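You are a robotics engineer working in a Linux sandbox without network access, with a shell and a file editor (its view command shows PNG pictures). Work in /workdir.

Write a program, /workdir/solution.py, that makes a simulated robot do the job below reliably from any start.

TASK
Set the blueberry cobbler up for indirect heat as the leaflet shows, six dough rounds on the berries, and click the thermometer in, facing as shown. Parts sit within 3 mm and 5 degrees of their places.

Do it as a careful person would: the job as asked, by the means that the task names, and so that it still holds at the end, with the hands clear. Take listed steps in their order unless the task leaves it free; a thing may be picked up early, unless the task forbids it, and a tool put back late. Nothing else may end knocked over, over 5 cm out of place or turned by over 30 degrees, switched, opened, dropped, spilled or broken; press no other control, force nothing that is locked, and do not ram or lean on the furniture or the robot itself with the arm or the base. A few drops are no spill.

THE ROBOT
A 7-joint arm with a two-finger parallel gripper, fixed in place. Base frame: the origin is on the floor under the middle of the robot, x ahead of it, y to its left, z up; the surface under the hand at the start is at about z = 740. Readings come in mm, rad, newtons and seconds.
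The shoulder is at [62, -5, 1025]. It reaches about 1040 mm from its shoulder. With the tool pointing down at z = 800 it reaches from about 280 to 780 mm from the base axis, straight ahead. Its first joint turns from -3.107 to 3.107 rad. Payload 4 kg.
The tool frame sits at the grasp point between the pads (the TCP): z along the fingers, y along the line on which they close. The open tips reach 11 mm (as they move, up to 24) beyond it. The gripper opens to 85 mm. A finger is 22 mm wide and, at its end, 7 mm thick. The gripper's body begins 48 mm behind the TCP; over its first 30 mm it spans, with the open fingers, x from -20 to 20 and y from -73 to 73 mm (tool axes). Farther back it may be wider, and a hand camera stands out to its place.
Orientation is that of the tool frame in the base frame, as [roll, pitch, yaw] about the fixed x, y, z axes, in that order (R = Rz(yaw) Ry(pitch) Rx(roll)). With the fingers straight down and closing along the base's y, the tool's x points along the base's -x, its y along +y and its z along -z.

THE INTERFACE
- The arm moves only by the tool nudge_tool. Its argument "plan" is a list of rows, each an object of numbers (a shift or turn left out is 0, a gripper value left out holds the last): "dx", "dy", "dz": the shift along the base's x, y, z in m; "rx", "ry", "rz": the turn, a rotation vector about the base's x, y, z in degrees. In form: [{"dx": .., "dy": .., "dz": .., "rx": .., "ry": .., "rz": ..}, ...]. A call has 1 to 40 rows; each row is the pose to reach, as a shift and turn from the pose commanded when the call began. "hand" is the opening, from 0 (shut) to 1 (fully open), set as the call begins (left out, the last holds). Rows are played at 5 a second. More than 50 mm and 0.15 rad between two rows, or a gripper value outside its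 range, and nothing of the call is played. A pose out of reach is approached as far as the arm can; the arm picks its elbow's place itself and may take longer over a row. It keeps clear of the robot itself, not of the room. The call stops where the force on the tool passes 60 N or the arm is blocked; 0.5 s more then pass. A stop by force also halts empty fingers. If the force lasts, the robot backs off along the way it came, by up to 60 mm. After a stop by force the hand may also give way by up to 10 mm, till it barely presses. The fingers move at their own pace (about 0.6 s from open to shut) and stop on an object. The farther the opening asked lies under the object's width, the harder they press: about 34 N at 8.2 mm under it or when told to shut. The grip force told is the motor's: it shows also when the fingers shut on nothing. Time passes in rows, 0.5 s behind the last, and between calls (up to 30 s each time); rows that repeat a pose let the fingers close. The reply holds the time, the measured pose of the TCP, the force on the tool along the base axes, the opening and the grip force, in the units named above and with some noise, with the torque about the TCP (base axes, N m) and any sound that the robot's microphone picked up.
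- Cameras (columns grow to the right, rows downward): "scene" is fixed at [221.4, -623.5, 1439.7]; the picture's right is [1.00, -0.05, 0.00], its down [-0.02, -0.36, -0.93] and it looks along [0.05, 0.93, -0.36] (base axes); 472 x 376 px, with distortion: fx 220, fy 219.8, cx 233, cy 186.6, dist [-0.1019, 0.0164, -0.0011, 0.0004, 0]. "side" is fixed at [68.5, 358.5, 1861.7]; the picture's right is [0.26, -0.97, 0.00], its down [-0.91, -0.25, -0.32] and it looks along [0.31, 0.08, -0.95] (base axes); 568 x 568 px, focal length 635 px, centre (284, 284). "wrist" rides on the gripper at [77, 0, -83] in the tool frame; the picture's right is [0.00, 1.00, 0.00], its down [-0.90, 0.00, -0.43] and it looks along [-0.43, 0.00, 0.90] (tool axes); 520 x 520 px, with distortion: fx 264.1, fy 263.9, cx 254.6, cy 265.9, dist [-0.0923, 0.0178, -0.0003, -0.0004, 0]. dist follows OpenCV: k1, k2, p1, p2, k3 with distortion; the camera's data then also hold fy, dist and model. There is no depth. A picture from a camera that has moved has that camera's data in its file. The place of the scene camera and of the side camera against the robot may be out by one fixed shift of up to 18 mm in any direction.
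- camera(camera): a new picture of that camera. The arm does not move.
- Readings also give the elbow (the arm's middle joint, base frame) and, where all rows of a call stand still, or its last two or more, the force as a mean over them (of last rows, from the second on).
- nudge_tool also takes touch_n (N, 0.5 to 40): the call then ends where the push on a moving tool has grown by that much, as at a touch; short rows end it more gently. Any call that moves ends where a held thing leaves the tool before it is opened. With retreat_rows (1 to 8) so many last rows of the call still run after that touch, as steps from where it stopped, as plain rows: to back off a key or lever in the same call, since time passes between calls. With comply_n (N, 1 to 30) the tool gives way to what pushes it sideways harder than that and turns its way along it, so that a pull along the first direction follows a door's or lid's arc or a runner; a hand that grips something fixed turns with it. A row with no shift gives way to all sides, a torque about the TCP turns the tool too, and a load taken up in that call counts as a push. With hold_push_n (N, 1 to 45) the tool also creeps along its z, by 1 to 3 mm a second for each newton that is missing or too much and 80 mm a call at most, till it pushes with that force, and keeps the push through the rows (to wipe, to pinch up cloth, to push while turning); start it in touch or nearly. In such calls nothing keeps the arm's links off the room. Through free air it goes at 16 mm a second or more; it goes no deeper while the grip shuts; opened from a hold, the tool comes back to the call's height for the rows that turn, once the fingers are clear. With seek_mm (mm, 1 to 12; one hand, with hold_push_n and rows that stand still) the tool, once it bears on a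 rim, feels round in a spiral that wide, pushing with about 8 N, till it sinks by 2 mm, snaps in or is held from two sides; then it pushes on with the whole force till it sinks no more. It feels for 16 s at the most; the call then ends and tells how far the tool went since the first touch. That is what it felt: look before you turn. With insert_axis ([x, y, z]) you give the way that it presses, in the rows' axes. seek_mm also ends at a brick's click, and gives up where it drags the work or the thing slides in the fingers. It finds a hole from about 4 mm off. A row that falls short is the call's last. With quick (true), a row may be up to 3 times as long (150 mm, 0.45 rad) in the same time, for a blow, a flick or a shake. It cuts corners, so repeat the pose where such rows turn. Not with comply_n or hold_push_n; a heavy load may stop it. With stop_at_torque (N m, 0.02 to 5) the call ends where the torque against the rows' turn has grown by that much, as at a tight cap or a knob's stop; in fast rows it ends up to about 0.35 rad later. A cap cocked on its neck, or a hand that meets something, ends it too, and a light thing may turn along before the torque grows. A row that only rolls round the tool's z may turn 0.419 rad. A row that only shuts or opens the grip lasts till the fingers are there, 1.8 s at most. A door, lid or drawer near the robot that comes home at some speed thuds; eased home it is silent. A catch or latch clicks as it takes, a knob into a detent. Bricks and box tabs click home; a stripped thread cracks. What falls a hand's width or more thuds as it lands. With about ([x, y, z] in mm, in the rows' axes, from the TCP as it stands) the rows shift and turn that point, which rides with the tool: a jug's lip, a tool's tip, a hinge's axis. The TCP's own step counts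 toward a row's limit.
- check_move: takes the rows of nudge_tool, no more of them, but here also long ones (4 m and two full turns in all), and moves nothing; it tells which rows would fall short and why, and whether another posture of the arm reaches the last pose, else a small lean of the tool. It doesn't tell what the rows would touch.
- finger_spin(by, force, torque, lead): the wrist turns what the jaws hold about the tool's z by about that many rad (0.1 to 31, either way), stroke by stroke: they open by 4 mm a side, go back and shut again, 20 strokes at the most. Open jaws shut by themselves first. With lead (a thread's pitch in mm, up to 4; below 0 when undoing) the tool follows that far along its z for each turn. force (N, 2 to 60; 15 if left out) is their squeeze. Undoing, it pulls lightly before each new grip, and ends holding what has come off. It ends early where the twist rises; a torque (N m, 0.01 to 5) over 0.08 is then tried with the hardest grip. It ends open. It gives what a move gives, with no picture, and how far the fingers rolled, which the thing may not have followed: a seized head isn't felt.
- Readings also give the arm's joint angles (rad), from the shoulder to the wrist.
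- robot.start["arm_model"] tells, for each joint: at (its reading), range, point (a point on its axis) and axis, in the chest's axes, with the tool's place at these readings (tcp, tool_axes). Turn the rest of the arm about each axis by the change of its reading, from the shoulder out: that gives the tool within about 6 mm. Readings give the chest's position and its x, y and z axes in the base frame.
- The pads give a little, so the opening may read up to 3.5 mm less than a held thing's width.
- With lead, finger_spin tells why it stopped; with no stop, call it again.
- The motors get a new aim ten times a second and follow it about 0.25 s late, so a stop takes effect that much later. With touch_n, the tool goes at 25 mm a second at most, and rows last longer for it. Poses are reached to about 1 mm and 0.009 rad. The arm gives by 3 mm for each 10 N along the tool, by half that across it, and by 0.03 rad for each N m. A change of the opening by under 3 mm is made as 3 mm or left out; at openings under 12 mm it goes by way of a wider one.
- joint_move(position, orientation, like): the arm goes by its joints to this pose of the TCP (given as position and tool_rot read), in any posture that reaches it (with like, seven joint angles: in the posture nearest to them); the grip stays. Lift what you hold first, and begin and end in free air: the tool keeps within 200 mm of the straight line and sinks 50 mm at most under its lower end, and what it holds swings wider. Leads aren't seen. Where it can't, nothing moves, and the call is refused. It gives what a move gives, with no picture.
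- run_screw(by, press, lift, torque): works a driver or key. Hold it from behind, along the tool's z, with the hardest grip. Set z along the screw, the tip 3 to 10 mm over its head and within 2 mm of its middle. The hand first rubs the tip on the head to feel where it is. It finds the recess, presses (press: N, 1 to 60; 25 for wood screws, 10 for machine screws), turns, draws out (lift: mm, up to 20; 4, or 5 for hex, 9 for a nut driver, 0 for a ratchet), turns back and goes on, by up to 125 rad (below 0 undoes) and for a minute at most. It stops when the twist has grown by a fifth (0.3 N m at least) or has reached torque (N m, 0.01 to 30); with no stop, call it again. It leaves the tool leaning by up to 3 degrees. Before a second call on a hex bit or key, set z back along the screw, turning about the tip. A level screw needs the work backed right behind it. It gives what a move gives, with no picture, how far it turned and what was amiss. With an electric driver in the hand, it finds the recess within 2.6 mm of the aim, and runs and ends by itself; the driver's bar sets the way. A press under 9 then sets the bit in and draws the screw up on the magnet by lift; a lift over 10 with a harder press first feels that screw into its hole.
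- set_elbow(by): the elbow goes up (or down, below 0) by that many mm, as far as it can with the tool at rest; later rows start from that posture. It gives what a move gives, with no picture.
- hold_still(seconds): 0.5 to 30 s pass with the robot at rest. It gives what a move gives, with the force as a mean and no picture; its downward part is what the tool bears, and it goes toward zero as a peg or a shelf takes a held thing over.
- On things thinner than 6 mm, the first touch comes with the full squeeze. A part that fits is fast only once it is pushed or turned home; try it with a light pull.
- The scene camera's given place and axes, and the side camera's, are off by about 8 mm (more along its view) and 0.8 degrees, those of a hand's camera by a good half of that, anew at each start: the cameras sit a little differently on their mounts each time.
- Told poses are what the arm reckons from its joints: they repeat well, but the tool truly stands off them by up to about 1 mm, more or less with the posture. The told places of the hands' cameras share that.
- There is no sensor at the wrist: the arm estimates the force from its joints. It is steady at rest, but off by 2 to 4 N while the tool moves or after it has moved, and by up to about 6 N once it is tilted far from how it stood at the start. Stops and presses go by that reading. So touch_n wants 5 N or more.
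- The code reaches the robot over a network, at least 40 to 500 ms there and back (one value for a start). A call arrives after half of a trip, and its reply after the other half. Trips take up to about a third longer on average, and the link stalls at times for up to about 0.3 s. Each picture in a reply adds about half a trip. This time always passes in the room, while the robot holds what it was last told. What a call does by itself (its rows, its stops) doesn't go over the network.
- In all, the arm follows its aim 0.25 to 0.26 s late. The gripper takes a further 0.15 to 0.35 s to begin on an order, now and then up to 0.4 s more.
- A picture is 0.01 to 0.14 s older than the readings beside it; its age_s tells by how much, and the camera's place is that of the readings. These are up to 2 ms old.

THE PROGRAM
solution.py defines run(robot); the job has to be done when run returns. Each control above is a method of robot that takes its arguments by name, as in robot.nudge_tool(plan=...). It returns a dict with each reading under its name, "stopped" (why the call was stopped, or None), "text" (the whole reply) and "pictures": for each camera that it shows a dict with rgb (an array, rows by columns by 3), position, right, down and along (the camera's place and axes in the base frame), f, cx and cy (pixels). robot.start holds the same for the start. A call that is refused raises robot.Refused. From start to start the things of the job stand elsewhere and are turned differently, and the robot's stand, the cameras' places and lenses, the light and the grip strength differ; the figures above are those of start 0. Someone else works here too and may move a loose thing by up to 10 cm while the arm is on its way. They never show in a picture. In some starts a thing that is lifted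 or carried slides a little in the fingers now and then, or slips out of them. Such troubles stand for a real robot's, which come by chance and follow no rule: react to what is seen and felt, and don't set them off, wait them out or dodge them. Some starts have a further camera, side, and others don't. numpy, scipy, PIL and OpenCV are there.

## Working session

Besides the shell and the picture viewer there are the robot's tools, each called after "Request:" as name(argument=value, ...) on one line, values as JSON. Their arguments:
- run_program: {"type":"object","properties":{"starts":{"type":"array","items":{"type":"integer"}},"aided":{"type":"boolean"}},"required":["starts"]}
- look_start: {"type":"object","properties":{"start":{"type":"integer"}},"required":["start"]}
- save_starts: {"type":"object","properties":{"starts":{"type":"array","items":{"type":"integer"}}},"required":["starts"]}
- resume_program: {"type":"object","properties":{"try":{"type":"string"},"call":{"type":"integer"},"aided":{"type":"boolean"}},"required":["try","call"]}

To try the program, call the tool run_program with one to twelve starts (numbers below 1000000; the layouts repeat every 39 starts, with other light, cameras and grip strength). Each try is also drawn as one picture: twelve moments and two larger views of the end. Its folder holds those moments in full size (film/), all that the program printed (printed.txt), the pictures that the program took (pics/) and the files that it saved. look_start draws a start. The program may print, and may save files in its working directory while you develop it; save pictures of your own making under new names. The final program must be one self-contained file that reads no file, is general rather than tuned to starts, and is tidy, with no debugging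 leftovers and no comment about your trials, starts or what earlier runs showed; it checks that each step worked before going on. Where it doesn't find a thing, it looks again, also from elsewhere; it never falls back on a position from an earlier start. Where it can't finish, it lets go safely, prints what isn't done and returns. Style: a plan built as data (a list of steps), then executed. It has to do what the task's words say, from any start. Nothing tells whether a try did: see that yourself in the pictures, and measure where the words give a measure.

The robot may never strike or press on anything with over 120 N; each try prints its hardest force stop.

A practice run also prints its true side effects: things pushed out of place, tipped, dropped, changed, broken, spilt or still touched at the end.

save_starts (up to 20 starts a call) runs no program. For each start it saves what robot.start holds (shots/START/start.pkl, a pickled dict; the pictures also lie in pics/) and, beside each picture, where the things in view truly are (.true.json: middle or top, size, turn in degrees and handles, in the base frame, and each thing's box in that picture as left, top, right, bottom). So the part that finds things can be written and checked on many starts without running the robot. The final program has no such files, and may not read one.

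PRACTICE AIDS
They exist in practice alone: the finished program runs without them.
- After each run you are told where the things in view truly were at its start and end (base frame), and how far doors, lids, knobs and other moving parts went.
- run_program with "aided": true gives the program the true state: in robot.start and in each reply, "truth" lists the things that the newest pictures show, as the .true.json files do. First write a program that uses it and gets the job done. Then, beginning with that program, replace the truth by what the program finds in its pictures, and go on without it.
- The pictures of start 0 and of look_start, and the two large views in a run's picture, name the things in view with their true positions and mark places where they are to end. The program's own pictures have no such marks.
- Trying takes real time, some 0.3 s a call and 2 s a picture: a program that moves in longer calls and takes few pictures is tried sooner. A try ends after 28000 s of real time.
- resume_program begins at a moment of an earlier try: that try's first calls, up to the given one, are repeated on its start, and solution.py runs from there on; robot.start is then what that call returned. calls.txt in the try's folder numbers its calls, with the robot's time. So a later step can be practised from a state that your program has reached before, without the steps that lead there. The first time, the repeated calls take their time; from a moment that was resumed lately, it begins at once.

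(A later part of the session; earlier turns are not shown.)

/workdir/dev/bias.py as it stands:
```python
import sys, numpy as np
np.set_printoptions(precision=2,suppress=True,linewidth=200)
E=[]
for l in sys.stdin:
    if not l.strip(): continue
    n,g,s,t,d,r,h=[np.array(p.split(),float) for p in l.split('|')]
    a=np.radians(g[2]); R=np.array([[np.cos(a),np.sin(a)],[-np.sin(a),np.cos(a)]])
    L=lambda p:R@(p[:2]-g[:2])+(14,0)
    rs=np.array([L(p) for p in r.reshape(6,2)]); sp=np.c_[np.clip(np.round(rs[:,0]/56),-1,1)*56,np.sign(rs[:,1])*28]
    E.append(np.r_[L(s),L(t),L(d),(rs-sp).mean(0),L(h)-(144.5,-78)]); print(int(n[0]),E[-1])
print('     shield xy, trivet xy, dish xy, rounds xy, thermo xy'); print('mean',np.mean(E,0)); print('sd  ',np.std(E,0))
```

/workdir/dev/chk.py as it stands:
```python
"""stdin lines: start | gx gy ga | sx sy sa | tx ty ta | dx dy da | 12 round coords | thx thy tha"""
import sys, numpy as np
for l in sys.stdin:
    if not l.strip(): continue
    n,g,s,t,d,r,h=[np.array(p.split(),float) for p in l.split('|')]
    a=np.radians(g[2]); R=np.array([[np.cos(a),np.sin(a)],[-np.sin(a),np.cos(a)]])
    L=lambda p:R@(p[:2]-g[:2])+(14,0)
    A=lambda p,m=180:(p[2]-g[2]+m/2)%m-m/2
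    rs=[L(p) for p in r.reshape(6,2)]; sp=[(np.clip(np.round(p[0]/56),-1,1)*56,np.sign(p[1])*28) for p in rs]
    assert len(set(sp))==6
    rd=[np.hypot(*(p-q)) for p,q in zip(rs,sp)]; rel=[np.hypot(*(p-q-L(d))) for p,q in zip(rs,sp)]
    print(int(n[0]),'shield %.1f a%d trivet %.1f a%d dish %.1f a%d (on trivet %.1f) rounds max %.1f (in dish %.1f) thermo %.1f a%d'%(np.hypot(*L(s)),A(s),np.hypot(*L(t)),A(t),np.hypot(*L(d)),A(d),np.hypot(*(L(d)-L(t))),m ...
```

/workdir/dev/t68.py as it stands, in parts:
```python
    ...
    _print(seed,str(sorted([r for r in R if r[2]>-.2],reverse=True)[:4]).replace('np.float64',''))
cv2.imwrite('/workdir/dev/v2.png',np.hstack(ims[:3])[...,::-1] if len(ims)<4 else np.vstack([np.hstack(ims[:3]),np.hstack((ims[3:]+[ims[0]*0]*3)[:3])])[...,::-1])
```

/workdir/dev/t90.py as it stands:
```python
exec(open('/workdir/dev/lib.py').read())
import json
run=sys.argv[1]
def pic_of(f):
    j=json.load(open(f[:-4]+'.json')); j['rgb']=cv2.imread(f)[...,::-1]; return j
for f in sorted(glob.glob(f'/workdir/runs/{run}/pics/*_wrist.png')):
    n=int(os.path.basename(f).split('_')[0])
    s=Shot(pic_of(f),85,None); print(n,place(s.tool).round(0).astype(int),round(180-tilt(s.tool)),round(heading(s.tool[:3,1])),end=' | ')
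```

Request:
run_program(starts=[139,140,141,142,143,144,145,146,147,148], aided=false)

```text
start 139: the program ran to its end; ended at 624 s after 338 calls; force stops 0; side effects: none; picture: runs/055_start139/film.png
truly, at the start (base frame, mm): iron baking grate middle [486.0, 443.0, 757.0], turned -88.0 degrees; heat shield middle [448.0, 744.0, 750.0], turned 7.0 degrees; wire trivet middle [529.0, 53.0, 755.0], turned -114.0 degrees; blueberry dish middle [315.0, 21.0, 766.0], turned 99.0 degrees; dough round middle [254.0, 810.0, 750.0], turned 155.0 degrees; dough round middle [256.0, 455.0, 758.0], turned -67.0 degrees; dough round middle [245.0, 360.0, 758.0], turned -144.0 degrees; dough round middle [324.0, 558.0, 758.0], turned 91.0 degrees; dough round middle [459.0, 245.0, 750.0], turned -153.0 degrees; dough round middle [324.0, 325.0, 755.0], turned -109.0 degrees; grate thermometer middle [231.0, 540.0, 755.0], turned 160.0 degrees; gas valve middle [415.0, -150.0, 764.0], turned -73.0 degrees; gas valve middle [485.0, -150.0, 764.0], turned -56.0 degrees; gas valve middle [345.0, -150.0, 764.0], turned -90.0 degrees; leaflet middle [713.0, 430.0, 873.0], turned -91.0 degrees; floured board middle [293.0, 455.0, 744.0], turned -90.0 degrees
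truly, at the end (base frame, mm): iron baking grate middle [486.0, 443.0, 757.0], turned -88.0 degrees; heat shield middle [486.0, 458.0, 767.0], turned 91.0 degrees; wire trivet middle [487.0, 457.0, 776.0], turned -89.0 degrees; blueberry dish middle [486.0, 457.0, 817.0], turned -88.0 degrees; dough round middle [459.0, 455.0, 835.0], turned 81.0 degrees; dough round middle [513.0, 514.0, 835.0], turned -88.0 degrees; dough round middle [459.0, 401.0, 835.0], turned -120.0 degrees; dough round middle [513.0, 458.0, 835.0], turned 43.0 degrees; dough round middle [516.0, 403.0, 835.0], turned -145.0 degrees; dough round middle [456.0, 511.0, 835.0], turned -106.0 degrees; grate thermometer middle [412.0, 311.0, 798.0], turned -88.0 degrees; floured board middle [293.0, 455.0, 744.0], turned -90.0 degrees; leaflet middle [713.0, 430.0, 873.0], turned -91.0 degrees; wooden block middle [275.0, 685.0, 751.0], turned -90.0 degrees
Done.

start 140: the program ran to its end; ended at 801 s after 368 calls; force stops 0; side effects: none; picture: runs/055_start140/film.png
truly, at the start (base frame, mm): iron baking grate middle [542.0, 484.0, 757.0], turned -88.0 degrees; heat shield middle [517.0, 790.0, 750.0], turned 18.0 degrees; wire trivet middle [585.0, 136.0, 755.0], turned -19.0 degrees; blueberry dish middle [360.0, 177.0, 766.0], turned -82.0 degrees; dough round middle [294.0, 478.0, 758.0], turned 91.0 degrees; dough round middle [304.0, 402.0, 758.0], turned -14.0 degrees; dough round middle [308.0, 659.0, 750.0], turned 58.0 degrees; dough round middle [263.0, 846.0, 750.0], turned 60.0 degrees; dough round middle [373.0, 497.0, 758.0], turned 6.0 degrees; dough round middle [533.0, 292.0, 750.0], turned 168.0 degrees; grate thermometer middle [353.0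, 572.0, 756.0], turned -170.0 degrees; floured board middle [336.0, 494.0, 744.0], turned -86.0 degrees
truly, at the end (base frame, mm): iron baking grate middle [542.0, 484.0, 757.0], turned -88.0 degrees; heat shield middle [542.0, 499.0, 767.0], turned 92.0 degrees; wire trivet middle [542.0, 500.0, 776.0], turned -88.0 degrees; blueberry dish middle [541.0, 500.0, 817.0], turned 92.0 degrees; dough round middle [515.0, 442.0, 835.0], turned 115.0 degrees; dough round middle [510.0, 555.0, 835.0], turned -26.0 degrees; dough round middle [569.0, 501.0, 835.0], turned 1.0 degrees; dough round middle [513.0, 498.0, 835.0], turned -2.0 degrees; dough round middle [572.0, 445.0, 835.0], turned -13.0 degrees; dough round middle [567.0, 557.0, 835.0], turned 163.0 degrees; grate thermometer middle [470.0, 351.0, 798.0], turned -87.0 degrees; floured board middle [336.0, 494.0, 744.0], turned -86.0 degrees; leaflet middle [792.0, 563.0, 873.0], turned -89.0 degrees; wooden block middle [325.0, 735.0, 751.0], turned -90.0 degrees
Trouble with the front left dough round: the dough round isn't in the fingers.
Done.

start 141: the program ran to its end; ended at 587 s after 300 calls; force stops 0; side effects: none; picture: runs/055_start141/film.png
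truly, at the start (base frame, mm): iron baking grate middle [473.0, -433.0, 757.0], turned -178.0 degrees; heat shield middle [756.0, -416.0, 750.0], turned 178.0 degrees; wire trivet middle [117.0, -542.0, 755.0], turned -173.0 degrees; blueberry dish middle [77.0, -296.0, 766.0], turned -3.0 degrees; dough round middle [426.0, -257.0, 758.0], turned -2.0 degrees; dough round middle [527.0, -268.0, 758.0], turned -18.0 degrees; dough round middle [372.0, -193.0, 754.0], turned 80.0 degrees; dough round middle [836.0, -249.0, 750.0], turned -47.0 degrees; dough round middle [347.0, -282.0, 750.0], turned -174.0 degrees; dough round middle [653.0, -261.0, 750.0], turned -55.0 degrees; grate thermometer middle [758.0, -172.0, 748.0], turned -99.0 degrees; floured board middle [505.0, -243.0, 744.0], turned 180.0 degrees; wooden block middle [735.0, -225.0, 751.0], turned -180.0 degrees
truly, at the end (base frame, mm): iron baking grate middle [473.0, -433.0, 757.0], turned -178.0 degrees; heat shield middle [488.0, -434.0, 767.0], turned -178.0 degrees; wire trivet middle [488.0, -434.0, 776.0], turned -178.0 degrees; blueberry dish middle [487.0, -433.0, 817.0], turned -178.0 degrees; dough round middle [488.0, -461.0, 835.0], turned -46.0 degrees; dough round middle [542.0, -403.0, 835.0], turned 6.0 degrees; dough round middle [430.0, -407.0, 835.0], turned 68.0 degrees; dough round middle [486.0, -406.0, 835.0], turned -107.0 degrees; dough round middle [544.0, -459.0, 835.0], turned 171.0 degrees; dough round middle [432.0, -463.0, 835.0], turned -83.0 degrees; grate thermometer middle [340.0, -359.0, 798.0], turned -178.0 degrees; floured board middle [505.0, -243.0, 744.0], turned 180.0 degrees; leaflet middle [510.0, -690.0, 873.0], turned -179.0 degrees; wooden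 block middle [733.0, -225.0, 751.0], turned -179.0 degrees
Trouble with the front middle dough round: the dough round isn't where it was.
Done.

start 142: the program ran to its end; ended at 1117 s after 535 calls; force stops 0; side effects: none; picture: runs/055_start142/film.png
truly, at the start (base frame, mm): iron baking grate middle [535.0, -430.0, 757.0], turned -180.0 degrees; heat shield middle [818.0, -470.0, 750.0], turned 4.0 degrees; wire trivet middle [191.0, -533.0, 755.0], turned -118.0 degrees; blueberry dish middle [216.0, -254.0, 766.0], turned 176.0 degrees; dough round middle [717.0, -249.0, 750.0], turned 5.0 degrees; dough round middle [544.0, -185.0, 758.0], turned 68.0 degrees; dough round middle [414.0, -200.0, 750.0], turned -144.0 degrees; dough round middle [732.0, -337.0, 750.0], turned -22.0 degrees; dough round middle [555.0, -280.0, 758.0], turned -88.0 degrees; dough round middle [422.0, -285.0, 754.0], turned -27.0 degrees; grate thermometer middle [738.0, -155.0, 747.0], turned -22.0 degrees; floured board middle [555.0, -243.0, 744.0], turned -180.0 degrees
truly, at the end (base frame, mm): iron baking grate middle [535.0, -430.0, 757.0], turned 180.0 degrees; heat shield middle [550.0, -429.0, 767.0], turned 0.0 degrees; wire trivet middle [550.0, -431.0, 776.0], turned 180.0 degrees; blueberry dish middle [551.0, -429.0, 817.0], turned 0.0 degrees; dough round middle [493.0, -457.0, 835.0], turned -25.0 degrees; dough round middle [550.0, -401.0, 835.0], turned 8.0 degrees; dough round middle [605.0, -401.0, 835.0], turned -160.0 degrees; dough round middle [550.0, -457.0, 835.0], turned -21.0 degrees; dough round middle [494.0, -401.0, 835.0], turned -70.0 degrees; dough round middle [607.0, -457.0, 835.0], turned 79.0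 degrees; grate thermometer middle [404.0, -352.0, 798.0], turned -180.0 degrees; floured board middle [555.0, -243.0, 744.0], turned -180.0 degrees; leaflet middle [556.0, -678.0, 873.0], turned 178.0 degrees; wooden block middle [785.0, -225.0, 751.0], turned -180.0 degrees
Trouble with the front right dough round: the dough round isn't in the fingers.
Trouble with the back middle dough round: the dough round isn't in the fingers.
Trouble with the back middle dough round: the dough round isn't in the fingers.
Done.

start 143: the program ran to its end; ended at 658 s after 303 calls; force stops 0; side effects: none; picture: runs/055_start143/film.png
truly, at the start (base frame, mm): iron baking grate middle [535.0, -430.0, 757.0], turned -180.0 degrees; heat shield middle [796.0, -413.0, 750.0], turned -91.0 degrees; wire trivet middle [190.0, -642.0, 755.0], turned -69.0 degrees; blueberry dish middle [212.0, -273.0, 766.0], turned 175.0 degrees; dough round middle [686.0, -176.0, 755.0], turned -11.0 degrees; dough round middle [555.0, -171.0, 757.0], turned 60.0 degrees; dough round middle [406.0, -289.0, 750.0], turned -14.0 degrees; dough round middle [655.0, -271.0, 758.0], turned -110.0 degrees; dough round middle [558.0, -258.0, 758.0], turned 48.0 degrees; dough round middle [481.0, -295.0, 758.0], turned -169.0 degrees; grate thermometer middle [886.0, -229.0, 748.0], turned 139.0 degrees; floured board middle [559.0, -239.0, 744.0], turned -178.0 degrees
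truly, at the end (base frame, mm): iron baking grate middle [535.0, -430.0, 757.0], turned -180.0 degrees; heat shield middle [549.0, -430.0, 767.0], turned 0.0 degrees; wire trivet middle [549.0, -431.0, 776.0], turned 0.0 degrees; blueberry dish middle [549.0, -430.0, 817.0], turned 0.0 degrees; dough round middle [548.0, -402.0, 835.0], turned -71.0 degrees; dough round middle [604.0, -402.0, 835.0], turned 84.0 degrees; dough round middle [604.0, -459.0, 835.0], turned 76.0 degrees; dough round middle [493.0, -402.0, 835.0], turned -125.0 degrees; dough round middle [548.0, -459.0, 835.0], turned -4.0 degrees; dough round middle [493.0, -459.0, 835.0], turned -147.0 degrees; grate thermometer middle [404.0, -352.0, 798.0], turned -180.0 degrees; floured board middle [559.0, -239.0, 744.0], turned -178.0 degrees; leaflet middle [581.0, -689.0, 873.0], turned 174.0 degrees; wooden block middle [785.0, -225.0, 751.0], turned -180.0 degrees
Trouble with the dish on the trivet: the dish isn't where it was.
Done.

start 144: the program ran to its end; ended at 818 s after 415 calls; force stops 0; side effects: none; picture: runs/055_start144/film.png
truly, at the start (base frame, mm): iron baking grate middle [530.0, 435.0, 757.0], turned -90.0 degrees; heat shield middle [489.0, 754.0, 750.0], turned -175.0 degrees; wire trivet middle [550.0, 143.0, 755.0], turned -90.0 degrees; blueberry dish middle [366.0, 127.0, 766.0], turned -85.0 degrees; dough round middle [302.0, 508.0, 758.0], turned -94.0 degrees; dough round middle [384.0, 548.0, 756.0], turned -76.0 degrees; dough round middle [364.0, 307.0, 757.0], turned 166.0 degrees; dough round middle [521.0, 621.0, 750.0], turned 76.0 degrees; dough round middle [306.0, 366.0, 758.0], turned -100.0 degrees; dough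 round middle [278.0, 594.0, 750.0], turned 81.0 degrees; grate thermometer middle [322.0, 449.0, 756.0], turned 34.0 degrees; gas valve middle [535.0, -150.0, 764.0], turned -56.0 degrees; gas valve middle [465.0, -150.0, 764.0], turned -73.0 degrees; gas valve middle [395.0, -150.0, 764.0], turned -90.0 degrees; leaflet middle [758.0, 437.0, 873.0], turned -86.0 degrees; floured board middle [334.0, 430.0, 744.0], turned -94.0 degrees
truly, at the end (base frame, mm): iron baking grate middle [530.0, 435.0, 757.0], turned -90.0 degrees; heat shield middle [529.0, 451.0, 767.0], turned -90.0 degrees; wire trivet middle [529.0, 451.0, 776.0], turned -90.0 degrees; blueberry dish middle [529.0, 450.0, 817.0], turned 90.0 degrees; dough round middle [558.0, 394.0, 835.0], turned -117.0 degrees; dough round middle [556.0, 450.0, 835.0], turned -79.0 degrees; dough round middle [501.0, 506.0, 835.0], turned 144.0 degrees; dough round middle [557.0, 505.0, 835.0], turned 127.0 degrees; dough round middle [501.0, 394.0, 835.0], turned -115.0 degrees; dough round middle [501.0, 449.0, 835.0], turned 21.0 degrees; grate thermometer middle [452.0, 304.0, 798.0], turned -89.0 degrees; floured board middle [334.0, 430.0, 744.0], turned -94.0 degrees; leaflet middle [758.0, 437.0, 873.0], turned -86.0 degrees; wooden block middle [325.0, 685.0, 751.0], turned -90.0 degrees
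Trouble with the back middle dough round: the dough round isn't in the fingers.
Trouble with the back middle dough round: the dough round isn't in the fingers.
Trouble with the thermometer clicked in, facing the front: the thermometer isn't in the fingers.
Done.

start 145: the program ran to its end; ended at 1010 s after 432 calls; force stops 0; side effects: none; picture: runs/055_start145/film.png
truly, at the start (base frame, mm): iron baking grate middle [528.0, -498.0, 757.0], turned -178.0 degrees; heat shield middle [828.0, -471.0, 750.0], turned -117.0 degrees; wire trivet middle [164.0, -642.0, 755.0], turned 174.0 degrees; blueberry dish middle [206.0, -321.0, 766.0], turned -164.0 degrees; dough round middle [675.0, -225.0, 757.0], turned 107.0 degrees; dough round middle [577.0, -220.0, 756.0], turned -66.0 degrees; dough round middle [479.0, -256.0, 758.0], turned -134.0 degrees; dough round middle [631.0, -330.0, 758.0], turned -111.0 degrees; dough round middle [555.0, -330.0, 758.0], turned -88.0 degrees; dough round middle [486.0, -342.0, 758.0], turned 110.0 degrees; grate thermometer middle [902.0, -266.0, 748.0], turned -46.0 degrees; gas valve middle [-50.0, -415.0, 764.0], turned -163.0 degrees; gas valve middle [-50.0, -345.0, 764.0], turned 180.0 degrees; gas valve middle [-50.0, -485.0, 764.0], turned -146.0 degrees; peg board middle [-135.0, -415.0, 753.0], turned 180.0 degrees
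truly, at the end (base frame, mm): iron baking grate middle [528.0, -498.0, 757.0], turned -178.0 degrees; heat shield middle [542.0, -498.0, 767.0], turned -178.0 degrees; wire trivet middle [541.0, -499.0, 776.0], turned -178.0 degrees; blueberry dish middle [542.0, -497.0, 817.0], turned 2.0 degrees; dough round middle [541.0, -471.0, 835.0], turned 31.0 degrees; dough round middle [597.0, -468.0, 835.0], turned -104.0 degrees; dough round middle [485.0, -472.0, 835.0], turned -138.0 degrees; dough round middle [543.0, -525.0, 835.0], turned -150.0 degrees; dough round middle [598.0, -524.0, 835.0], turned -101.0 degrees; dough round middle [487.0, -528.0, 835.0], turned 169.0 degrees; grate thermometer middle [395.0, -425.0, 798.0], turned -178.0 degrees; floured board middle [555.0, -293.0, 744.0], turned 180.0 degrees; leaflet middle [529.0, -739.0, 873.0], turned 180.0 degrees; wooden block middle [785.0, -275.0, 751.0], turned -180.0 degrees
Trouble with the back right dough round: the dough round isn't in the fingers.
Done.

start 146: the program ran to its end; ended at 632 s after 335 calls; force stops 0; side effects: none; picture: runs/055_start146/film.png
truly, at the start (base frame, mm): iron baking grate middle [539.0, 467.0, 757.0], turned -89.0 degrees; heat shield middle [528.0, 784.0, 750.0], turned 88.0 degrees; wire trivet middle [664.0, 91.0, 755.0], turned -151.0 degrees; blueberry dish middle [365.0, 162.0, 766.0], turned -96.0 degrees; dough round middle [371.0, 577.0, 758.0], turned -144.0 degrees; dough round middle [269.0, 509.0, 756.0], turned 114.0 degrees; dough round middle [284.0, 373.0, 754.0], turned -64.0 degrees; dough round middle [400.0, 676.0, 750.0], turned 4.0 degrees; dough round middle [341.0, 466.0, 758.0], turned 178.0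 degrees; dough round middle [395.0, 396.0, 758.0], turned 9.0 degrees; grate thermometer middle [295.0, 635.0, 753.0], turned 161.0 degrees; floured board middle [343.0, 505.0, 744.0], turned -90.0 degrees
truly, at the end (base frame, mm): iron baking grate middle [539.0, 467.0, 757.0], turned -89.0 degrees; heat shield middle [540.0, 481.0, 767.0], turned 91.0 degrees; wire trivet middle [539.0, 481.0, 776.0], turned -89.0 degrees; blueberry dish middle [538.0, 482.0, 817.0], turned 91.0 degrees; dough round middle [510.0, 538.0, 835.0], turned -166.0 degrees; dough round middle [511.0, 425.0, 835.0], turned 125.0 degrees; dough round middle [510.0, 480.0, 835.0], turned 40.0 degrees; dough round middle [566.0, 537.0, 835.0], turned -70.0 degrees; dough round middle [567.0, 482.0, 835.0], turned 133.0 degrees; dough round middle [568.0, 426.0, 835.0], turned 3.0 degrees; grate thermometer middle [463.0, 335.0, 798.0], turned -89.0 degrees; floured board middle [343.0, 505.0, 744.0], turned -90.0 degrees; leaflet middle [792.0, 490.0, 873.0], turned -84.0 degrees; wooden block middle [323.0, 736.0, 751.0], turned -91.0 degrees
Trouble with the back left dough round: the dough round isn't in the fingers.
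Done.

start 147: the program ran to its end; ended at 527 s after 289 calls; force stops 0; side effects: none; picture: runs/055_start147/film.png
truly, at the start (base frame, mm): iron baking grate middle [530.0, -440.0, 757.0], turned -179.0 degrees; heat shield middle [815.0, -415.0, 750.0], turned -85.0 degrees; wire trivet middle [232.0, -514.0, 755.0], turned -163.0 degrees; blueberry dish middle [228.0, -280.0, 766.0], turned -174.0 degrees; dough round middle [710.0, -209.0, 750.0], turned -78.0 degrees; dough round middle [546.0, -204.0, 758.0], turned -157.0 degrees; dough round middle [470.0, -204.0, 758.0], turned -134.0 degrees; dough round middle [648.0, -278.0, 758.0], turned 93.0 degrees; dough round middle [630.0, -192.0, 758.0], turned -87.0 degrees; dough round middle [564.0, -286.0, 758.0], turned -109.0 degrees; grate thermometer middle [890.0, -233.0, 748.0], turned -92.0 degrees; gas valve middle [-50.0, -365.0, 764.0], turned -163.0 degrees; floured board middle [546.0, -241.0, 744.0], turned -180.0 degrees; gas valve middle [-50.0, -435.0, 764.0], turned -146.0 degrees; gas valve middle [-50.0, -295.0, 764.0], turned 180.0 degrees
truly, at the end (base frame, mm): iron baking grate middle [530.0, -440.0, 757.0], turned -179.0 degrees; heat shield middle [544.0, -439.0, 767.0], turned 1.0 degrees; wire trivet middle [544.0, -440.0, 776.0], turned -179.0 degrees; blueberry dish middle [544.0, -439.0, 817.0], turned 2.0 degrees; dough round middle [488.0, -413.0, 835.0], turned -91.0 degrees; dough round middle [601.0, -465.0, 835.0], turned -177.0 degrees; dough round middle [489.0, -468.0, 835.0], turned -154.0 degrees; dough round middle [543.0, -412.0, 835.0], turned 43.0 degrees; dough round middle [600.0, -410.0, 835.0], turned -107.0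 degrees; dough round middle [544.0, -466.0, 835.0], turned -153.0 degrees; grate thermometer middle [398.0, -365.0, 798.0], turned -178.0 degrees; floured board middle [546.0, -241.0, 744.0], turned -180.0 degrees; leaflet middle [604.0, -676.0, 873.0], turned 177.0 degrees; wooden block middle [785.0, -225.0, 751.0], turned -180.0 degrees
Done.

start 148: the program ran to its end; ended at 652 s after 310 calls; force stops 0; side effects: none; picture: runs/055_start148/film.png
truly, at the start (base frame, mm): iron baking grate middle [447.0, -442.0, 757.0], turned -177.0 degrees; heat shield middle [716.0, -429.0, 750.0], turned -85.0 degrees; wire trivet middle [131.0, -548.0, 755.0], turned -160.0 degrees; blueberry dish middle [109.0, -253.0, 766.0], turned -11.0 degrees; dough round middle [573.0, -197.0, 758.0], turned 96.0 degrees; dough round middle [450.0, -169.0, 756.0], turned 85.0 degrees; dough round middle [328.0, -188.0, 755.0], turned 25.0 degrees; dough round middle [531.0, -280.0, 758.0], turned -111.0 degrees; dough round middle [455.0, -280.0, 758.0], turned -88.0 degrees; dough round middle [323.0, -292.0, 754.0], turned -156.0 degrees; grate thermometer middle [398.0, -281.0, 756.0], turned 136.0 degrees; gas valve middle [-150.0, -435.0, 764.0], turned -146.0 degrees; gas valve middle [-150.0, -365.0, 764.0], turned -163.0 degrees; gas valve middle [-150.0, -295.0, 764.0], turned 180.0 degrees; sealing washer middle [-235.0, -365.0, 762.0], turned -180.0 degrees; peg board middle [-235.0, -365.0, 753.0], turned -180.0 degrees
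truly, at the end (base frame, mm): iron baking grate middle [447.0, -442.0, 757.0], turned -177.0 degrees; heat shield middle [460.0, -442.0, 767.0], turned 3.0 degrees; wire trivet middle [460.0, -443.0, 776.0], turned -177.0 degrees; blueberry dish middle [461.0, -441.0, 817.0], turned -177.0 degrees; dough round middle [404.0, -415.0, 835.0], turned 116.0 degrees; dough round middle [459.0, -414.0, 835.0], turned 13.0 degrees; dough round middle [515.0, -411.0, 835.0], turned -62.0 degrees; dough round middle [461.0, -470.0, 835.0], turned -153.0 degrees; dough round middle [405.0, -473.0, 835.0], turned -107.0 degrees; dough round middle [517.0, -466.0, 835.0], turned -72.0 degrees; grate thermometer middle [311.0, -371.0, 798.0], turned -177.0 degrees; floured board middle [455.0, -243.0, 744.0], turned 180.0 degrees; leaflet middle [504.0, -695.0, 873.0], turned 175.0 degrees; wooden block middle [685.0, -225.0, 751.0], turned -180.0 degrees
Done.
```

```bash
cd /workdir && cat > dev/r055.txt <<'EOF'
139 | 486 443 -88 | 486 458 91 | 487 457 -89 | 486 457 -88 | 459 455 513 514 459 401 513 458 516 403 456 511 | 412 311 -88
140 | 542 484 -88 | 542 499 92 | 542 500 -88 | 541 500 92 | 515 442 510 555 569 501 513 498 572 445 567 557 | 470 351 -87
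141 | 473 -433 -178 | 488 -434 -178 | 488 -434 -178 | 487 -433 -178 | 488 -461 542 -403 430 -407 486 -406 544 -459 432 -463 | 340 -359 -178
142 | 535 -430 180 | 550 -429 0 | 550 -431 180 | 551 -429 0 | 493 -457 550 -401 605 -401 550 -457 494 -401 607 -457 | 404 -352 -180
143 | 535 -430 -180 | 549 -430 0 | 549 -431 0 | 549 -430 0 | 548 -402 604 -402 604 -459 493 -402 548 -459 493 -459 | 404 -352 -180
144 | 530 435 -90 | 529 451 -90 | 529 451 -90 | 529 450 90 | 558 394 556 450 501 506 557 505 501 394 501 449 | 452 304 -89
145 | 528 -498 -178 | 542 -498 -178 | 541 -499 -178 | 542 -497 2 | 541 -471 597 -468 485 -472 543 -525 598 -524 487 -528 | 395 -425 -178
146 | 539 467 -89 | 540 481 91 | 539 481 -89 | 538 482 91 | 510 538 511 425 510 480 566 537 567 482 568 426 | 463 335 -89
147 | 530 -440 -179 | 544 -439 1 | 544 -440 -179 | 544 -439 2 | 488 -413 601 -465 489 -468 543 -412 600 -410 544 -466 | 398 -365 -178
148 | 447 -442 -177 | 460 -442 3 | 460 -443 -177 | 461 -441 -177 | 404 -415 459 -414 515 -411 461 -470 405 -473 517 -466 | 311 -371 -177
EOF
python3 dev/chk.py < dev/r055.txt; python3 dev/bias.py < dev/r055.txt | tail -3
for s in 140 142 144 145 146; do echo "== $s"; python3 dev/t90.py 054_start129 >/dev/null; python3 dev/t90.py 055_start$s | tr '|' '\n' | awk '$1>115' | sed -E 's/\[ */[/; s/ +/ /g' | tr '\n' '|' | cut -c1-3600; echo; done
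```

```text
139 shield 1.1 a-1 trivet 1.5 a-1 dish 0.5 a0 (on trivet 1.0) rounds max 1.8 (in dish 1.4) thermo 1.3 a0
140 shield 1.1 a0 trivet 2.1 a0 dish 2.1 a0 (on trivet 1.0) rounds max 2.6 (in dish 1.1) thermo 1.4 a1
141 shield 1.8 a0 trivet 1.8 a0 dish 0.5 a0 (on trivet 1.4) rounds max 1.5 (in dish 1.0) thermo 0.6 a0
142 shield 1.4 a0 trivet 1.4 a0 dish 2.2 a0 (on trivet 2.2) rounds max 2.2 (in dish 2.0) thermo 0.5 a0
143 shield 0.0 a0 trivet 1.0 a0 dish 0.0 a0 (on trivet 1.0) rounds max 1.4 (in dish 1.4) thermo 0.5 a0
144 shield 2.2 a0 trivet 2.2 a0 dish 1.4 a0 (on trivet 1.0) rounds max 2.2 (in dish 1.0) thermo 0.5 a1
145 shield 0.5 a0 trivet 1.8 a0 dish 0.5 a0 (on trivet 2.2) rounds max 1.5 (in dish 2.0) thermo 0.4 a0
146 shield 1.2 a0 trivet 0.2 a0 dish 1.3 a0 (on trivet 1.4) rounds max 1.5 (in dish 1.8) thermo 0.3 a0
147 shield 0.8 a0 trivet 0.2 a0 dish 0.8 a1 (on trivet 1.0) rounds max 1.8 (in dish 1.1) thermo 0.7 a1
148 shield 1.2 a0 trivet 2.0 a0 dish 0.3 a0 (on trivet 2.2) rounds max 1.7 (in dish 1.9) thermo 1.6 a0
     shield xy, trivet xy, dish xy, rounds xy, thermo xy
mean [-0.49  0.22 -0.38  0.82 -0.61 -0.37 -0.2  -0.1   0.19  0.1 ]
sd   [0.81 0.85 1.03 0.79 0.8  0.52 0.7  0.62 0.66 0.57]
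== 140
 116 [185 779 837] 22 -14 | 119 [259 836 823] 35 -23 | 122 [259 837 786] 35 -23 | 133 [504 498 856] 35 -88 | 137 [480 496 963] 10 -88 | 140 [516 414 940] 10 -42 | 142 [427 494 940] 10 -42 | 146 [513 500 908] 0 -82 | 148 [514 500 874] 0 -82 | 159 [513 498 858] 0 -80 | 163 [481 497 962] 10 -87 | 165 [323 319 863] 10 -31 | 168 [220 382 862] 10 -31 | 174 [313 394 831] 45 67 | 176 [314 398 794] 45 68 | 180 [314 398 820] 45 68 | 185 [323 319 903] 10 -31 | 187 [221 381 904] 10 -31 | 189 [325 320 865] 10 -32 | 191 [223 383 865] 10 -31 | 195 [304 402 833] 10 -30 | 197 [303 401 798] 13 -30 | 202 [304 401 823] 13 -30 | 205 [509 553 879] 12 -43 | 210 [508 553 858] 12 -43 | 214 [480 497 962] 10 -88 | 216 [518 470 940] 10 -39 | 218 [424 546 940] 10 -39 | 221 [320 397 863] 10 -26 | 223 [213 449 862] 10 -26 | 226 [294 478 832] 0 -23 | 228 [294 478 795] 0 -23 | 238 [516 442 859] 0 2 | 242 [480 497 962] 10 -88 | 244 [342 581 855] 10 -21 | 247 [230 622 855] 10 -21 | 250 [307 656 824] 12 -23 | 252 [307 655 787] 12 -22 | 259 [307 657 813] 12 -23 | 266 [567 501 858] 12 -80 | 270 [479 497 962] 10 -88 | 272 [569 416 940] 10 -46 | 274 [484 501 939] 10 -45 | 278 [567 501 909] 12 -83 | 280 [567 501 873] 12 -83 | 284 [568 501 899] 12 -83 | 290 [565 501 859] 12 -80 | 295 [480 497 962] 10 -88 | 297 [513 210 855] 10 -58 | 299 [448 312 854] 10 -58 | 302 [531 290 823] 12 -38 | 304 [531 290 788] 12 -37 | 315 [564 554 859] 12 -43 | 319 [480 497 963] 10 -87 | 321 [390 413 863] 10 -32 | 323 [289 477 862] 10 -32 | 326 [373 496 832] 0 -22 | 329 [373 497 796] 0 -22 | 336 [572 446 879] 0 -43 | 340 [571 446 858] 0 -43 | 344 [480 497 963] 10 -88 | 346 [480 496 962] 10 -88 | 349 [376 506 857] 10 -26 | 351 [268 559 857] 10 -26 | 354 [350 587 823] 1 10 | 356 [350 587 787] 1 10 | 360 [351 587 813] 1 10 | 363 [647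 170 786] 0 16 | 371 [604 96 849] 10 -74 | 373 [572 211 850] 10 -74 | 377 [644 181 814] 51 -164 | 379 [644 180 778] 51 -164 | 384 [643 181 804] 51 -164 | 387 [471 336 853] 40 -178 | 392 [471 335 829] 40 -178 | 415 [480 497 962] 10 -88 |

== 142
 119 [549 -367 907] 13 -90 | 122 [550 -363 887] 13 -90 | 130 [550 -368 963] 10 -180 | 132 [551 -244 920] 30 180 | 135 [502 -387 998] 10 -131 | 137 [549 -351 896] 13 -90 | 139 [549 -358 869] 13 -90 | 143 [549 -363 907] 13 -90 | 148 [551 -364 888] 13 -90 | 156 [549 -368 963] 10 -180 | 158 [550 -244 920] 30 180 | 160 [466 -218 862] 10 -111 | 162 [509 -106 863] 10 -111 | 166 [544 -184 832] 0 -113 | 168 [544 -184 795] 0 -113 | 178 [551 -400 860] 0 -172 | 182 [550 -368 963] 10 -180 | 184 [331 -221 855] 10 -119 | 186 [390 -117 854] 10 -119 | 190 [414 -200 824] 0 -90 | 192 [414 -200 787] 0 -90 | 202 [607 -400 860] 0 -90 | 206 [550 -368 962] 10 -180 | 208 [522 -411 939] 10 -126 | 211 [593 -315 940] 10 -126 | 216 [599 -408 907] 45 -45 | 218 [599 -408 871] 45 -46 | 223 [598 -408 896] 45 -45 | 229 [596 -407 856] 45 -60 | 236 [549 -368 963] 10 -180 | 240 [473 -302 864] 10 -119 | 242 [532 -198 864] 10 -120 | 245 [555 -280 831] 0 -120 | 248 [555 -279 796] 0 -120 | 253 [494 -400 899] 0 -98 | 257 [408 -403 980] 10 -133 | 259 [489 -314 979] 10 -133 | 262 [449 -359 985] 10 -133 | 264 [434 -282 842] 10 -120 | 266 [494 -178 843] 10 -120 | 269 [520 -262 824] 12 -120 | 285 [110 -509 984] 10 -175 | 287 [87 -594 933] 17 152 | 289 [165 -504 858] 10 -175 | 293 [120 -577 828] 7 94 | 310 [141 -528 863] 10 -165 | 312 [257 -496 864] 10 -165 | 315 [233 -564 824] 0 -157 | 317 [233 -565 788] 0 -157 | 327 [495 -400 858] 0 -98 | 331 [550 -367 963] 10 180 | 333 [410 -402 940] 10 -133 | 335 [490 -312 939] 10 -133 | 339 [494 -407 909] 12 -120 | 343 [498 -403 873] 5 -120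 | 351 [498 -404 878] 0 -128 | 354 [499 -404 858] 0 -127 | 358 [550 -368 962] 10 180 | 360 [409 -403 940] 10 -133 | 363 [489 -315 940] 10 -133 | 365 [676 -335 890] 10 -152 | 367 [704 -254 854] 10 -117 | 370 [729 -335 824] 12 -120 | 372 [729 -333 787] 12 -119 | 376 [729 -335 814] 12 -120 | 380 [650 -363 896] 10 -117 | 382 [704 -255 895] 10 -116 | 385 [673 -343 890] 10 -152 | 387 [702 -263 855] 10 -118 | 390 [725 -344 826] 14 -90 | 392 [726 -345 788] 12 -90 | 398 [596 -426 899] 12 -151 | 403 [512 -436 980] 10 -129 | 405 [586 -342 980] 10 -128 | 407 [524 -442 948] 10 -128 | 409 [598 -347 949] 10 -128 | 412 [589 -442 918] 19 -149 | 415 [601 -438 883] 17 -153 | 426 [550 -451 859] 25 -180 | 431 [550 -448 858] 25 -180 | 435 [550 -368 963] 10 -180 | 437 [465 -459 940] 10 -133 | 439 [546 -370 940] 10 -133 | 441 [335 -294 860] 10 -128 | 443 [410 -200 860] 10 -128 | 447 [416 -279 828] 7 121 | 449 [418 -282 794] 5 121 | 459 [605 -455 858] 12 -135 | 463 [550 -367 963] 10 -180 | 467 [638 -282 854] 10 -111 | 469 [681 -170 855] 10 -111 | 473 [718 -248 824] 0 -105 | 475 [718 -249 788] 0 -105 | 489 [495 -456 857] 0 -135 | 493 [550 -367 963] 10 180 | 495 [409 -453 940] 10 -136 | 497 [497 -370 940] 10 -136 | 501 [502 -451 909] 35 135 | 503 [502 -449 872] 35 135 | 509 [502 -450 898] 35 135 | 515 [500 -450 857] 35 135 | 519 [550 -368 963] 10 -180 | 521 [550 -368 963] 10 -180 | 523 [659 -212 848] 10 -104 | 525 [688 -96 848] 10 -104 | 528 [732 -170 815] 1 2 | 531 [733 -169 779] 1 5 | 535 [733 -170 806] 1 5 | 539 [222 -604 786] 0 160 | 546 [147 -560 850] 10 -165 | 548 [263 -530 850] 10 -165 | 552 [228 -597 812] 51 133 | 554 [228 -597 778] 51 133 | 559 [228 -597 804] 51 133 | 562 [408 -335 852] 40 -10 | 567 [409 -330 827] 43 -10 | 587 [550 -368 963] 10 180 |

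== 144
 119 [431 133 856] 13 -175 | 123 [463 450 888] 13 0 | 131 [467 450 964] 10 -90 | 133 [342 450 921] 30 -90 | 135 [483 406 998] 10 -46 | 138 [449 450 897] 13 0 | 140 [458 449 869] 13 0 | 144 [461 451 908] 13 0 | 147 [465 450 889] 13 0 | 155 [467 450 964] 10 -90 | 158 [341 451 921] 30 -90 | 160 [311 516 855] 10 -20 | 162 [198 558 856] 10 -20 | 166 [276 593 824] 0 -22 | 168 [276 594 789] 0 -23 | 177 [500 450 860] 0 -82 | 181 [467 450 964] 10 -90 | 183 [361 217 861] 10 -45 | 185 [276 302 860] 10 -45 | 189 [368 296 829] 24 -21 | 191 [365 296 793] 24 -21 | 202 [500 506 860] 0 -45 | 206 [467 449 964] 10 -90 | 209 [320 281 863] 10 -34 | 211 [219 348 863] 10 -34 | 214 [306 367 832] 12 -30 | 216 [305 368 797] 12 -30 | 226 [502 396 859] 12 -45 | 230 [467 449 964] 10 -90 | 232 [379 490 862] 10 -66 | 234 [301 524 862] 10 -31 | 238 [379 548 830] 4 -37 | 240 [382 548 796] 2 -38 | 245 [382 548 821] 2 -38 | 249 [403 464 902] 10 -31 | 251 [299 525 901] 10 -30 | 254 [377 493 861] 10 -65 | 256 [298 526 861] 10 -30 | 259 [379 552 831] 4 -45 | 262 [382 553 794] 9 -44 | 269 [525 469 900] 0 -76 | 273 [524 383 981] 10 -45 | 275 [438 468 980] 10 -45 | 278 [489 304 919] 10 -48 | 280 [409 395 918] 10 -48 | 282 [445 347 986] 10 -48 | 284 [401 479 863] 10 -68 | 286 [324 516 863] 10 -33 | 290 [407 529 830] 9 -97 | 292 [409 534 795] 7 -97 | 302 [550 449 859] 24 -90 | 306 [467 450 963] 10 -90 | 309 [552 364 940] 10 -48 | 311 [472 453 941] 10 -48 | 314 [558 441 909] 7 -90 | 317 [557 450 874] 0 -90 | 329 [555 450 860] 0 -90 | 333 [467 449 964] 10 -90 | 335 [550 364 940] 10 -48 | 337 [470 453 941] 10 -48 | 339 [529 532 925] 10 -36 | 343 [432 603 854] 10 -36 | 349 [510 622 823] 35 -98 | 351 [510 622 787] 35 -97 | 363 [550 499 858] 35 -45 | 368 [467 449 964] 10 -90 | 370 [328 427 864] 10 -25 | 372 [219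 478 863] 10 -25 | 375 [301 508 832] 0 -22 | 377 [300 508 797] 0 -22 | 389 [557 393 860] 0 -45 | 393 [467 450 964] 10 -90 | 395 [467 449 964] 10 -90 | 397 [348 351 858] 10 -32 | 399 [246 415 858] 10 -32 | 404 [334 429 824] 43 34 | 407 [334 429 789] 43 34 | 414 [349 351 898] 10 -32 | 416 [247 414 898] 10 -32 | 418 [352 353 859] 10 -32 | 420 [250 416 858] 10 -32 | 425 [339 431 824] 43 50 | 427 [339 432 789] 43 50 | 431 [340 431 814] 43 50 | 435 [454 287 852] 48 -170 | 440 [454 286 827] 48 -170 | 461 [467 450 964] 10 -90 |

== 145
 119 [539 -433 906] 13 -89 | 122 [538 -433 885] 13 -88 | 131 [539 -437 962] 10 -178 | 133 [534 -313 919] 30 -178 | 135 [600 -259 860] 10 -110 | 138 [641 -147 859] 10 -110 | 141 [680 -210 827] 15 -93 | 143 [679 -218 793] 14 -93 | 156 [540 -467 857] 12 -171 | 160 [540 -436 962] 10 -178 | 162 [497 -248 858] 10 -113 | 165 [543 -138 857] 10 -112 | 168 [568 -222 829] 26 -19 | 171 [572 -223 793] 26 -19 | 183 [587 -475 855] 45 -58 | 189 [540 -436 961] 10 -178 | 192 [395 -275 862] 10 -122 | 194 [457 -173 862] 10 -121 | 197 [479 -257 831] 0 -120 | 200 [478 -256 795] 0 -120 | 210 [485 -472 858] 1 -125 | 215 [539 -437 962] 10 -178 | 217 [548 -352 862] 10 -120 | 219 [608 -248 862] 10 -120 | 223 [628 -329 830] 12 -128 | 225 [628 -329 795] 12 -127 | 234 [542 -523 858] 12 -163 | 239 [539 -436 962] 10 -178 | 241 [470 -346 862] 10 -124 | 243 [537 -246 863] 10 -124 | 246 [552 -329 830] 12 -120 | 249 [552 -328 795] 12 -120 | 258 [596 -522 857] 12 -133 | 262 [538 -436 962] 10 -178 | 265 [400 -351 862] 10 -129 | 267 [476 -257 862] 10 -129 | 270 [485 -342 831] 0 -128 | 272 [485 -342 795] 0 -128 | 278 [487 -527 879] 0 -133 | 283 [401 -517 958] 10 -141 | 285 [495 -442 959] 10 -141 | 287 [447 -479 984] 10 -141 | 290 [608 -500 916] 10 -128 | 294 [682 -404 880] 10 -128 | 298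 [399 -388 858] 10 -132 | 300 [480 -299 858] 10 -132 | 304 [497 -378 829] 24 -168 | 307 [487 -376 792] 34 -173 | 317 [486 -528 858] 0 -133 | 322 [539 -436 961] 10 -178 | 324 [400 -518 938] 10 -141 | 326 [494 -442 940] 10 -141 | 328 [400 -518 919] 10 -141 | 330 [493 -442 921] 10 -141 | 334 [488 -524 906] 12 -43 | 339 [489 -524 895] 12 -43 | 352 [70 -555 854] 10 149 | 354 [154 -539 855] 10 -176 | 357 [111 -602 827] 2 95 | 364 [190 -601 789] 54 101 | 373 [102 -554 861] 10 -169 | 375 [220 -533 862] 10 -170 | 379 [174 -602 822] 0 -165 | 381 [175 -603 788] 0 -165 | 391 [486 -528 857] 0 -133 | 395 [539 -436 962] 10 -178 | 397 [401 -519 939] 10 -141 | 399 [495 -443 939] 10 -141 | 402 [540 -436 962] 10 -178 | 404 [793 -310 837] 22 -109 | 406 [831 -196 838] 22 -109 | 411 [879 -282 813] 46 -72 | 413 [880 -281 777] 46 -72 | 417 [880 -280 802] 46 -72 | 423 [119 -636 784] 45 99 | 432 [79 -591 848] 10 149 | 434 [163 -574 848] 10 -176 | 438 [115 -633 813] 51 125 | 440 [116 -633 776] 51 125 | 445 [115 -633 803] 51 125 | 449 [397 -408 850] 40 -8 | 454 [397 -408 827] 42 -8 | 456 [398 -408 845] 42 -8 | 460 [397 -408 827] 42 -8 | 483 [540 -437 962] 10 -178 |

== 146
 116 [472 477 906] 13 1 | 120 [471 480 887] 13 1 | 128 [476 480 962] 10 -89 | 130 [351 475 920] 30 -89 | 132 [302 287 857] 10 -31 | 134 [199 349 858] 10 -31 | 138 [288 367 828] 5 -20 | 140 [284 368 792] 5 -20 | 151 [506 480 859] 12 84 | 156 [476 480 962] 10 -89 | 158 [393 494 861] 10 -28 | 160 [288 550 862] 10 -28 | 163 [368 573 831] 12 -30 | 166 [368 573 794] 12 -30 | 175 [506 535 858] 12 -52 | 180 [476 480 962] 10 -89 | 182 [298 429 859] 10 -22 | 184 [186 473 859] 10 -22 | 188 [244 510 825] 20 -8 | 190 [256 508 791] 20 -8 | 201 [510 424 858] 0 1 | 205 [476 479 962] 10 -89 | 207 [359 381 862] 10 -31 | 209 [257 444 861] 10 -31 |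 213 [338 462 831] 12 -38 | 215 [338 462 795] 12 -38 | 222 [562 481 878] 12 -82 | 227 [562 481 857] 12 -81 | 231 [476 480 962] 10 -89 | 233 [399 619 854] 10 -62 | 235 [318 648 854] 10 -27 | 238 [397 672 823] 12 -30 | 240 [397 672 787] 12 -30 | 245 [398 672 814] 12 -31 | 249 [425 593 895] 10 -27 | 251 [317 647 896] 10 -27 | 254 [401 612 852] 10 -25 | 256 [290 662 853] 10 -24 | 259 [374 687 822] 24 22 | 263 [369 689 785] 13 22 | 274 [562 534 857] 12 -44 | 279 [476 479 962] 10 -89 | 281 [566 450 939] 10 -44 | 283 [480 533 939] 10 -44 | 287 [399 310 862] 10 -40 | 289 [307 387 861] 10 -40 | 292 [394 395 830] 0 -38 | 295 [392 395 795] 0 -38 | 304 [566 425 858] 0 -44 | 308 [476 480 962] 10 -89 | 310 [477 480 962] 10 -89 | 313 [335 572 851] 10 -20 | 315 [222 612 850] 10 -21 | 318 [301 648 818] 3 -20 | 320 [299 649 781] 2 -20 | 324 [300 649 808] 2 -20 | 328 [642 152 788] 0 15 | 335 [599 79 853] 10 -76 | 337 [568 196 852] 10 -75 | 341 [641 160 812] 51 -164 | 343 [640 161 777] 51 -164 | 348 [641 161 803] 51 -164 | 351 [463 319 851] 40 -179 | 356 [463 320 827] 40 -179 | 376 [477 480 962] 10 -89 |
```

```bash
cd /workdir && cat > dev/t92.py <<'EOF'
import cv2,numpy as np,sys
rows=[]
for spec in sys.argv[1:]:
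    run,ns=spec.split(':'); ims=[]
    for n in ns.split(','):
        im=cv2.resize(cv2.imread(f'/workdir/runs/{run}/pics/{int(n):03d}_wrist.png'),(230,230),interpolation=cv2.INTER_AREA)
        cv2.putText(im,f'{run[-3:]}/{n}',(3,14),0,.5,(255,0,255),1); ims.append(im)
    rows.append(np.hstack(ims))
w=max(r.shape[1] for r in rows); rows=[np.pad(r,((0,4),(0,w-r.shape[1]),(0,0))) for r in rows]
if len(rows)>5:
    rows+= [rows[0]*0]*(len(rows)%2); h=len(rows)//2; rows=[np.hstack([a,a[:,:8]*0+255,b]) for a,b in zip(rows[:h],rows[h:])]
cv2.imwrite('/workdir/dev/v2.png',np.vstack(rows))
EOF
python3 dev/t92.py 055_start140:176,180,185 055_start142:248,253,257 055_start142:372,376,380 055_start142:392,398,403 055_start144:240,245,249 055_start144:262,269,273 055_start144:404,407,414 055_start145:272,278,283 055_start146:240,245,249; sed -n '325,340p' runs/055_start144/calls.txt >/dev/null
```

```text
(no output)
```

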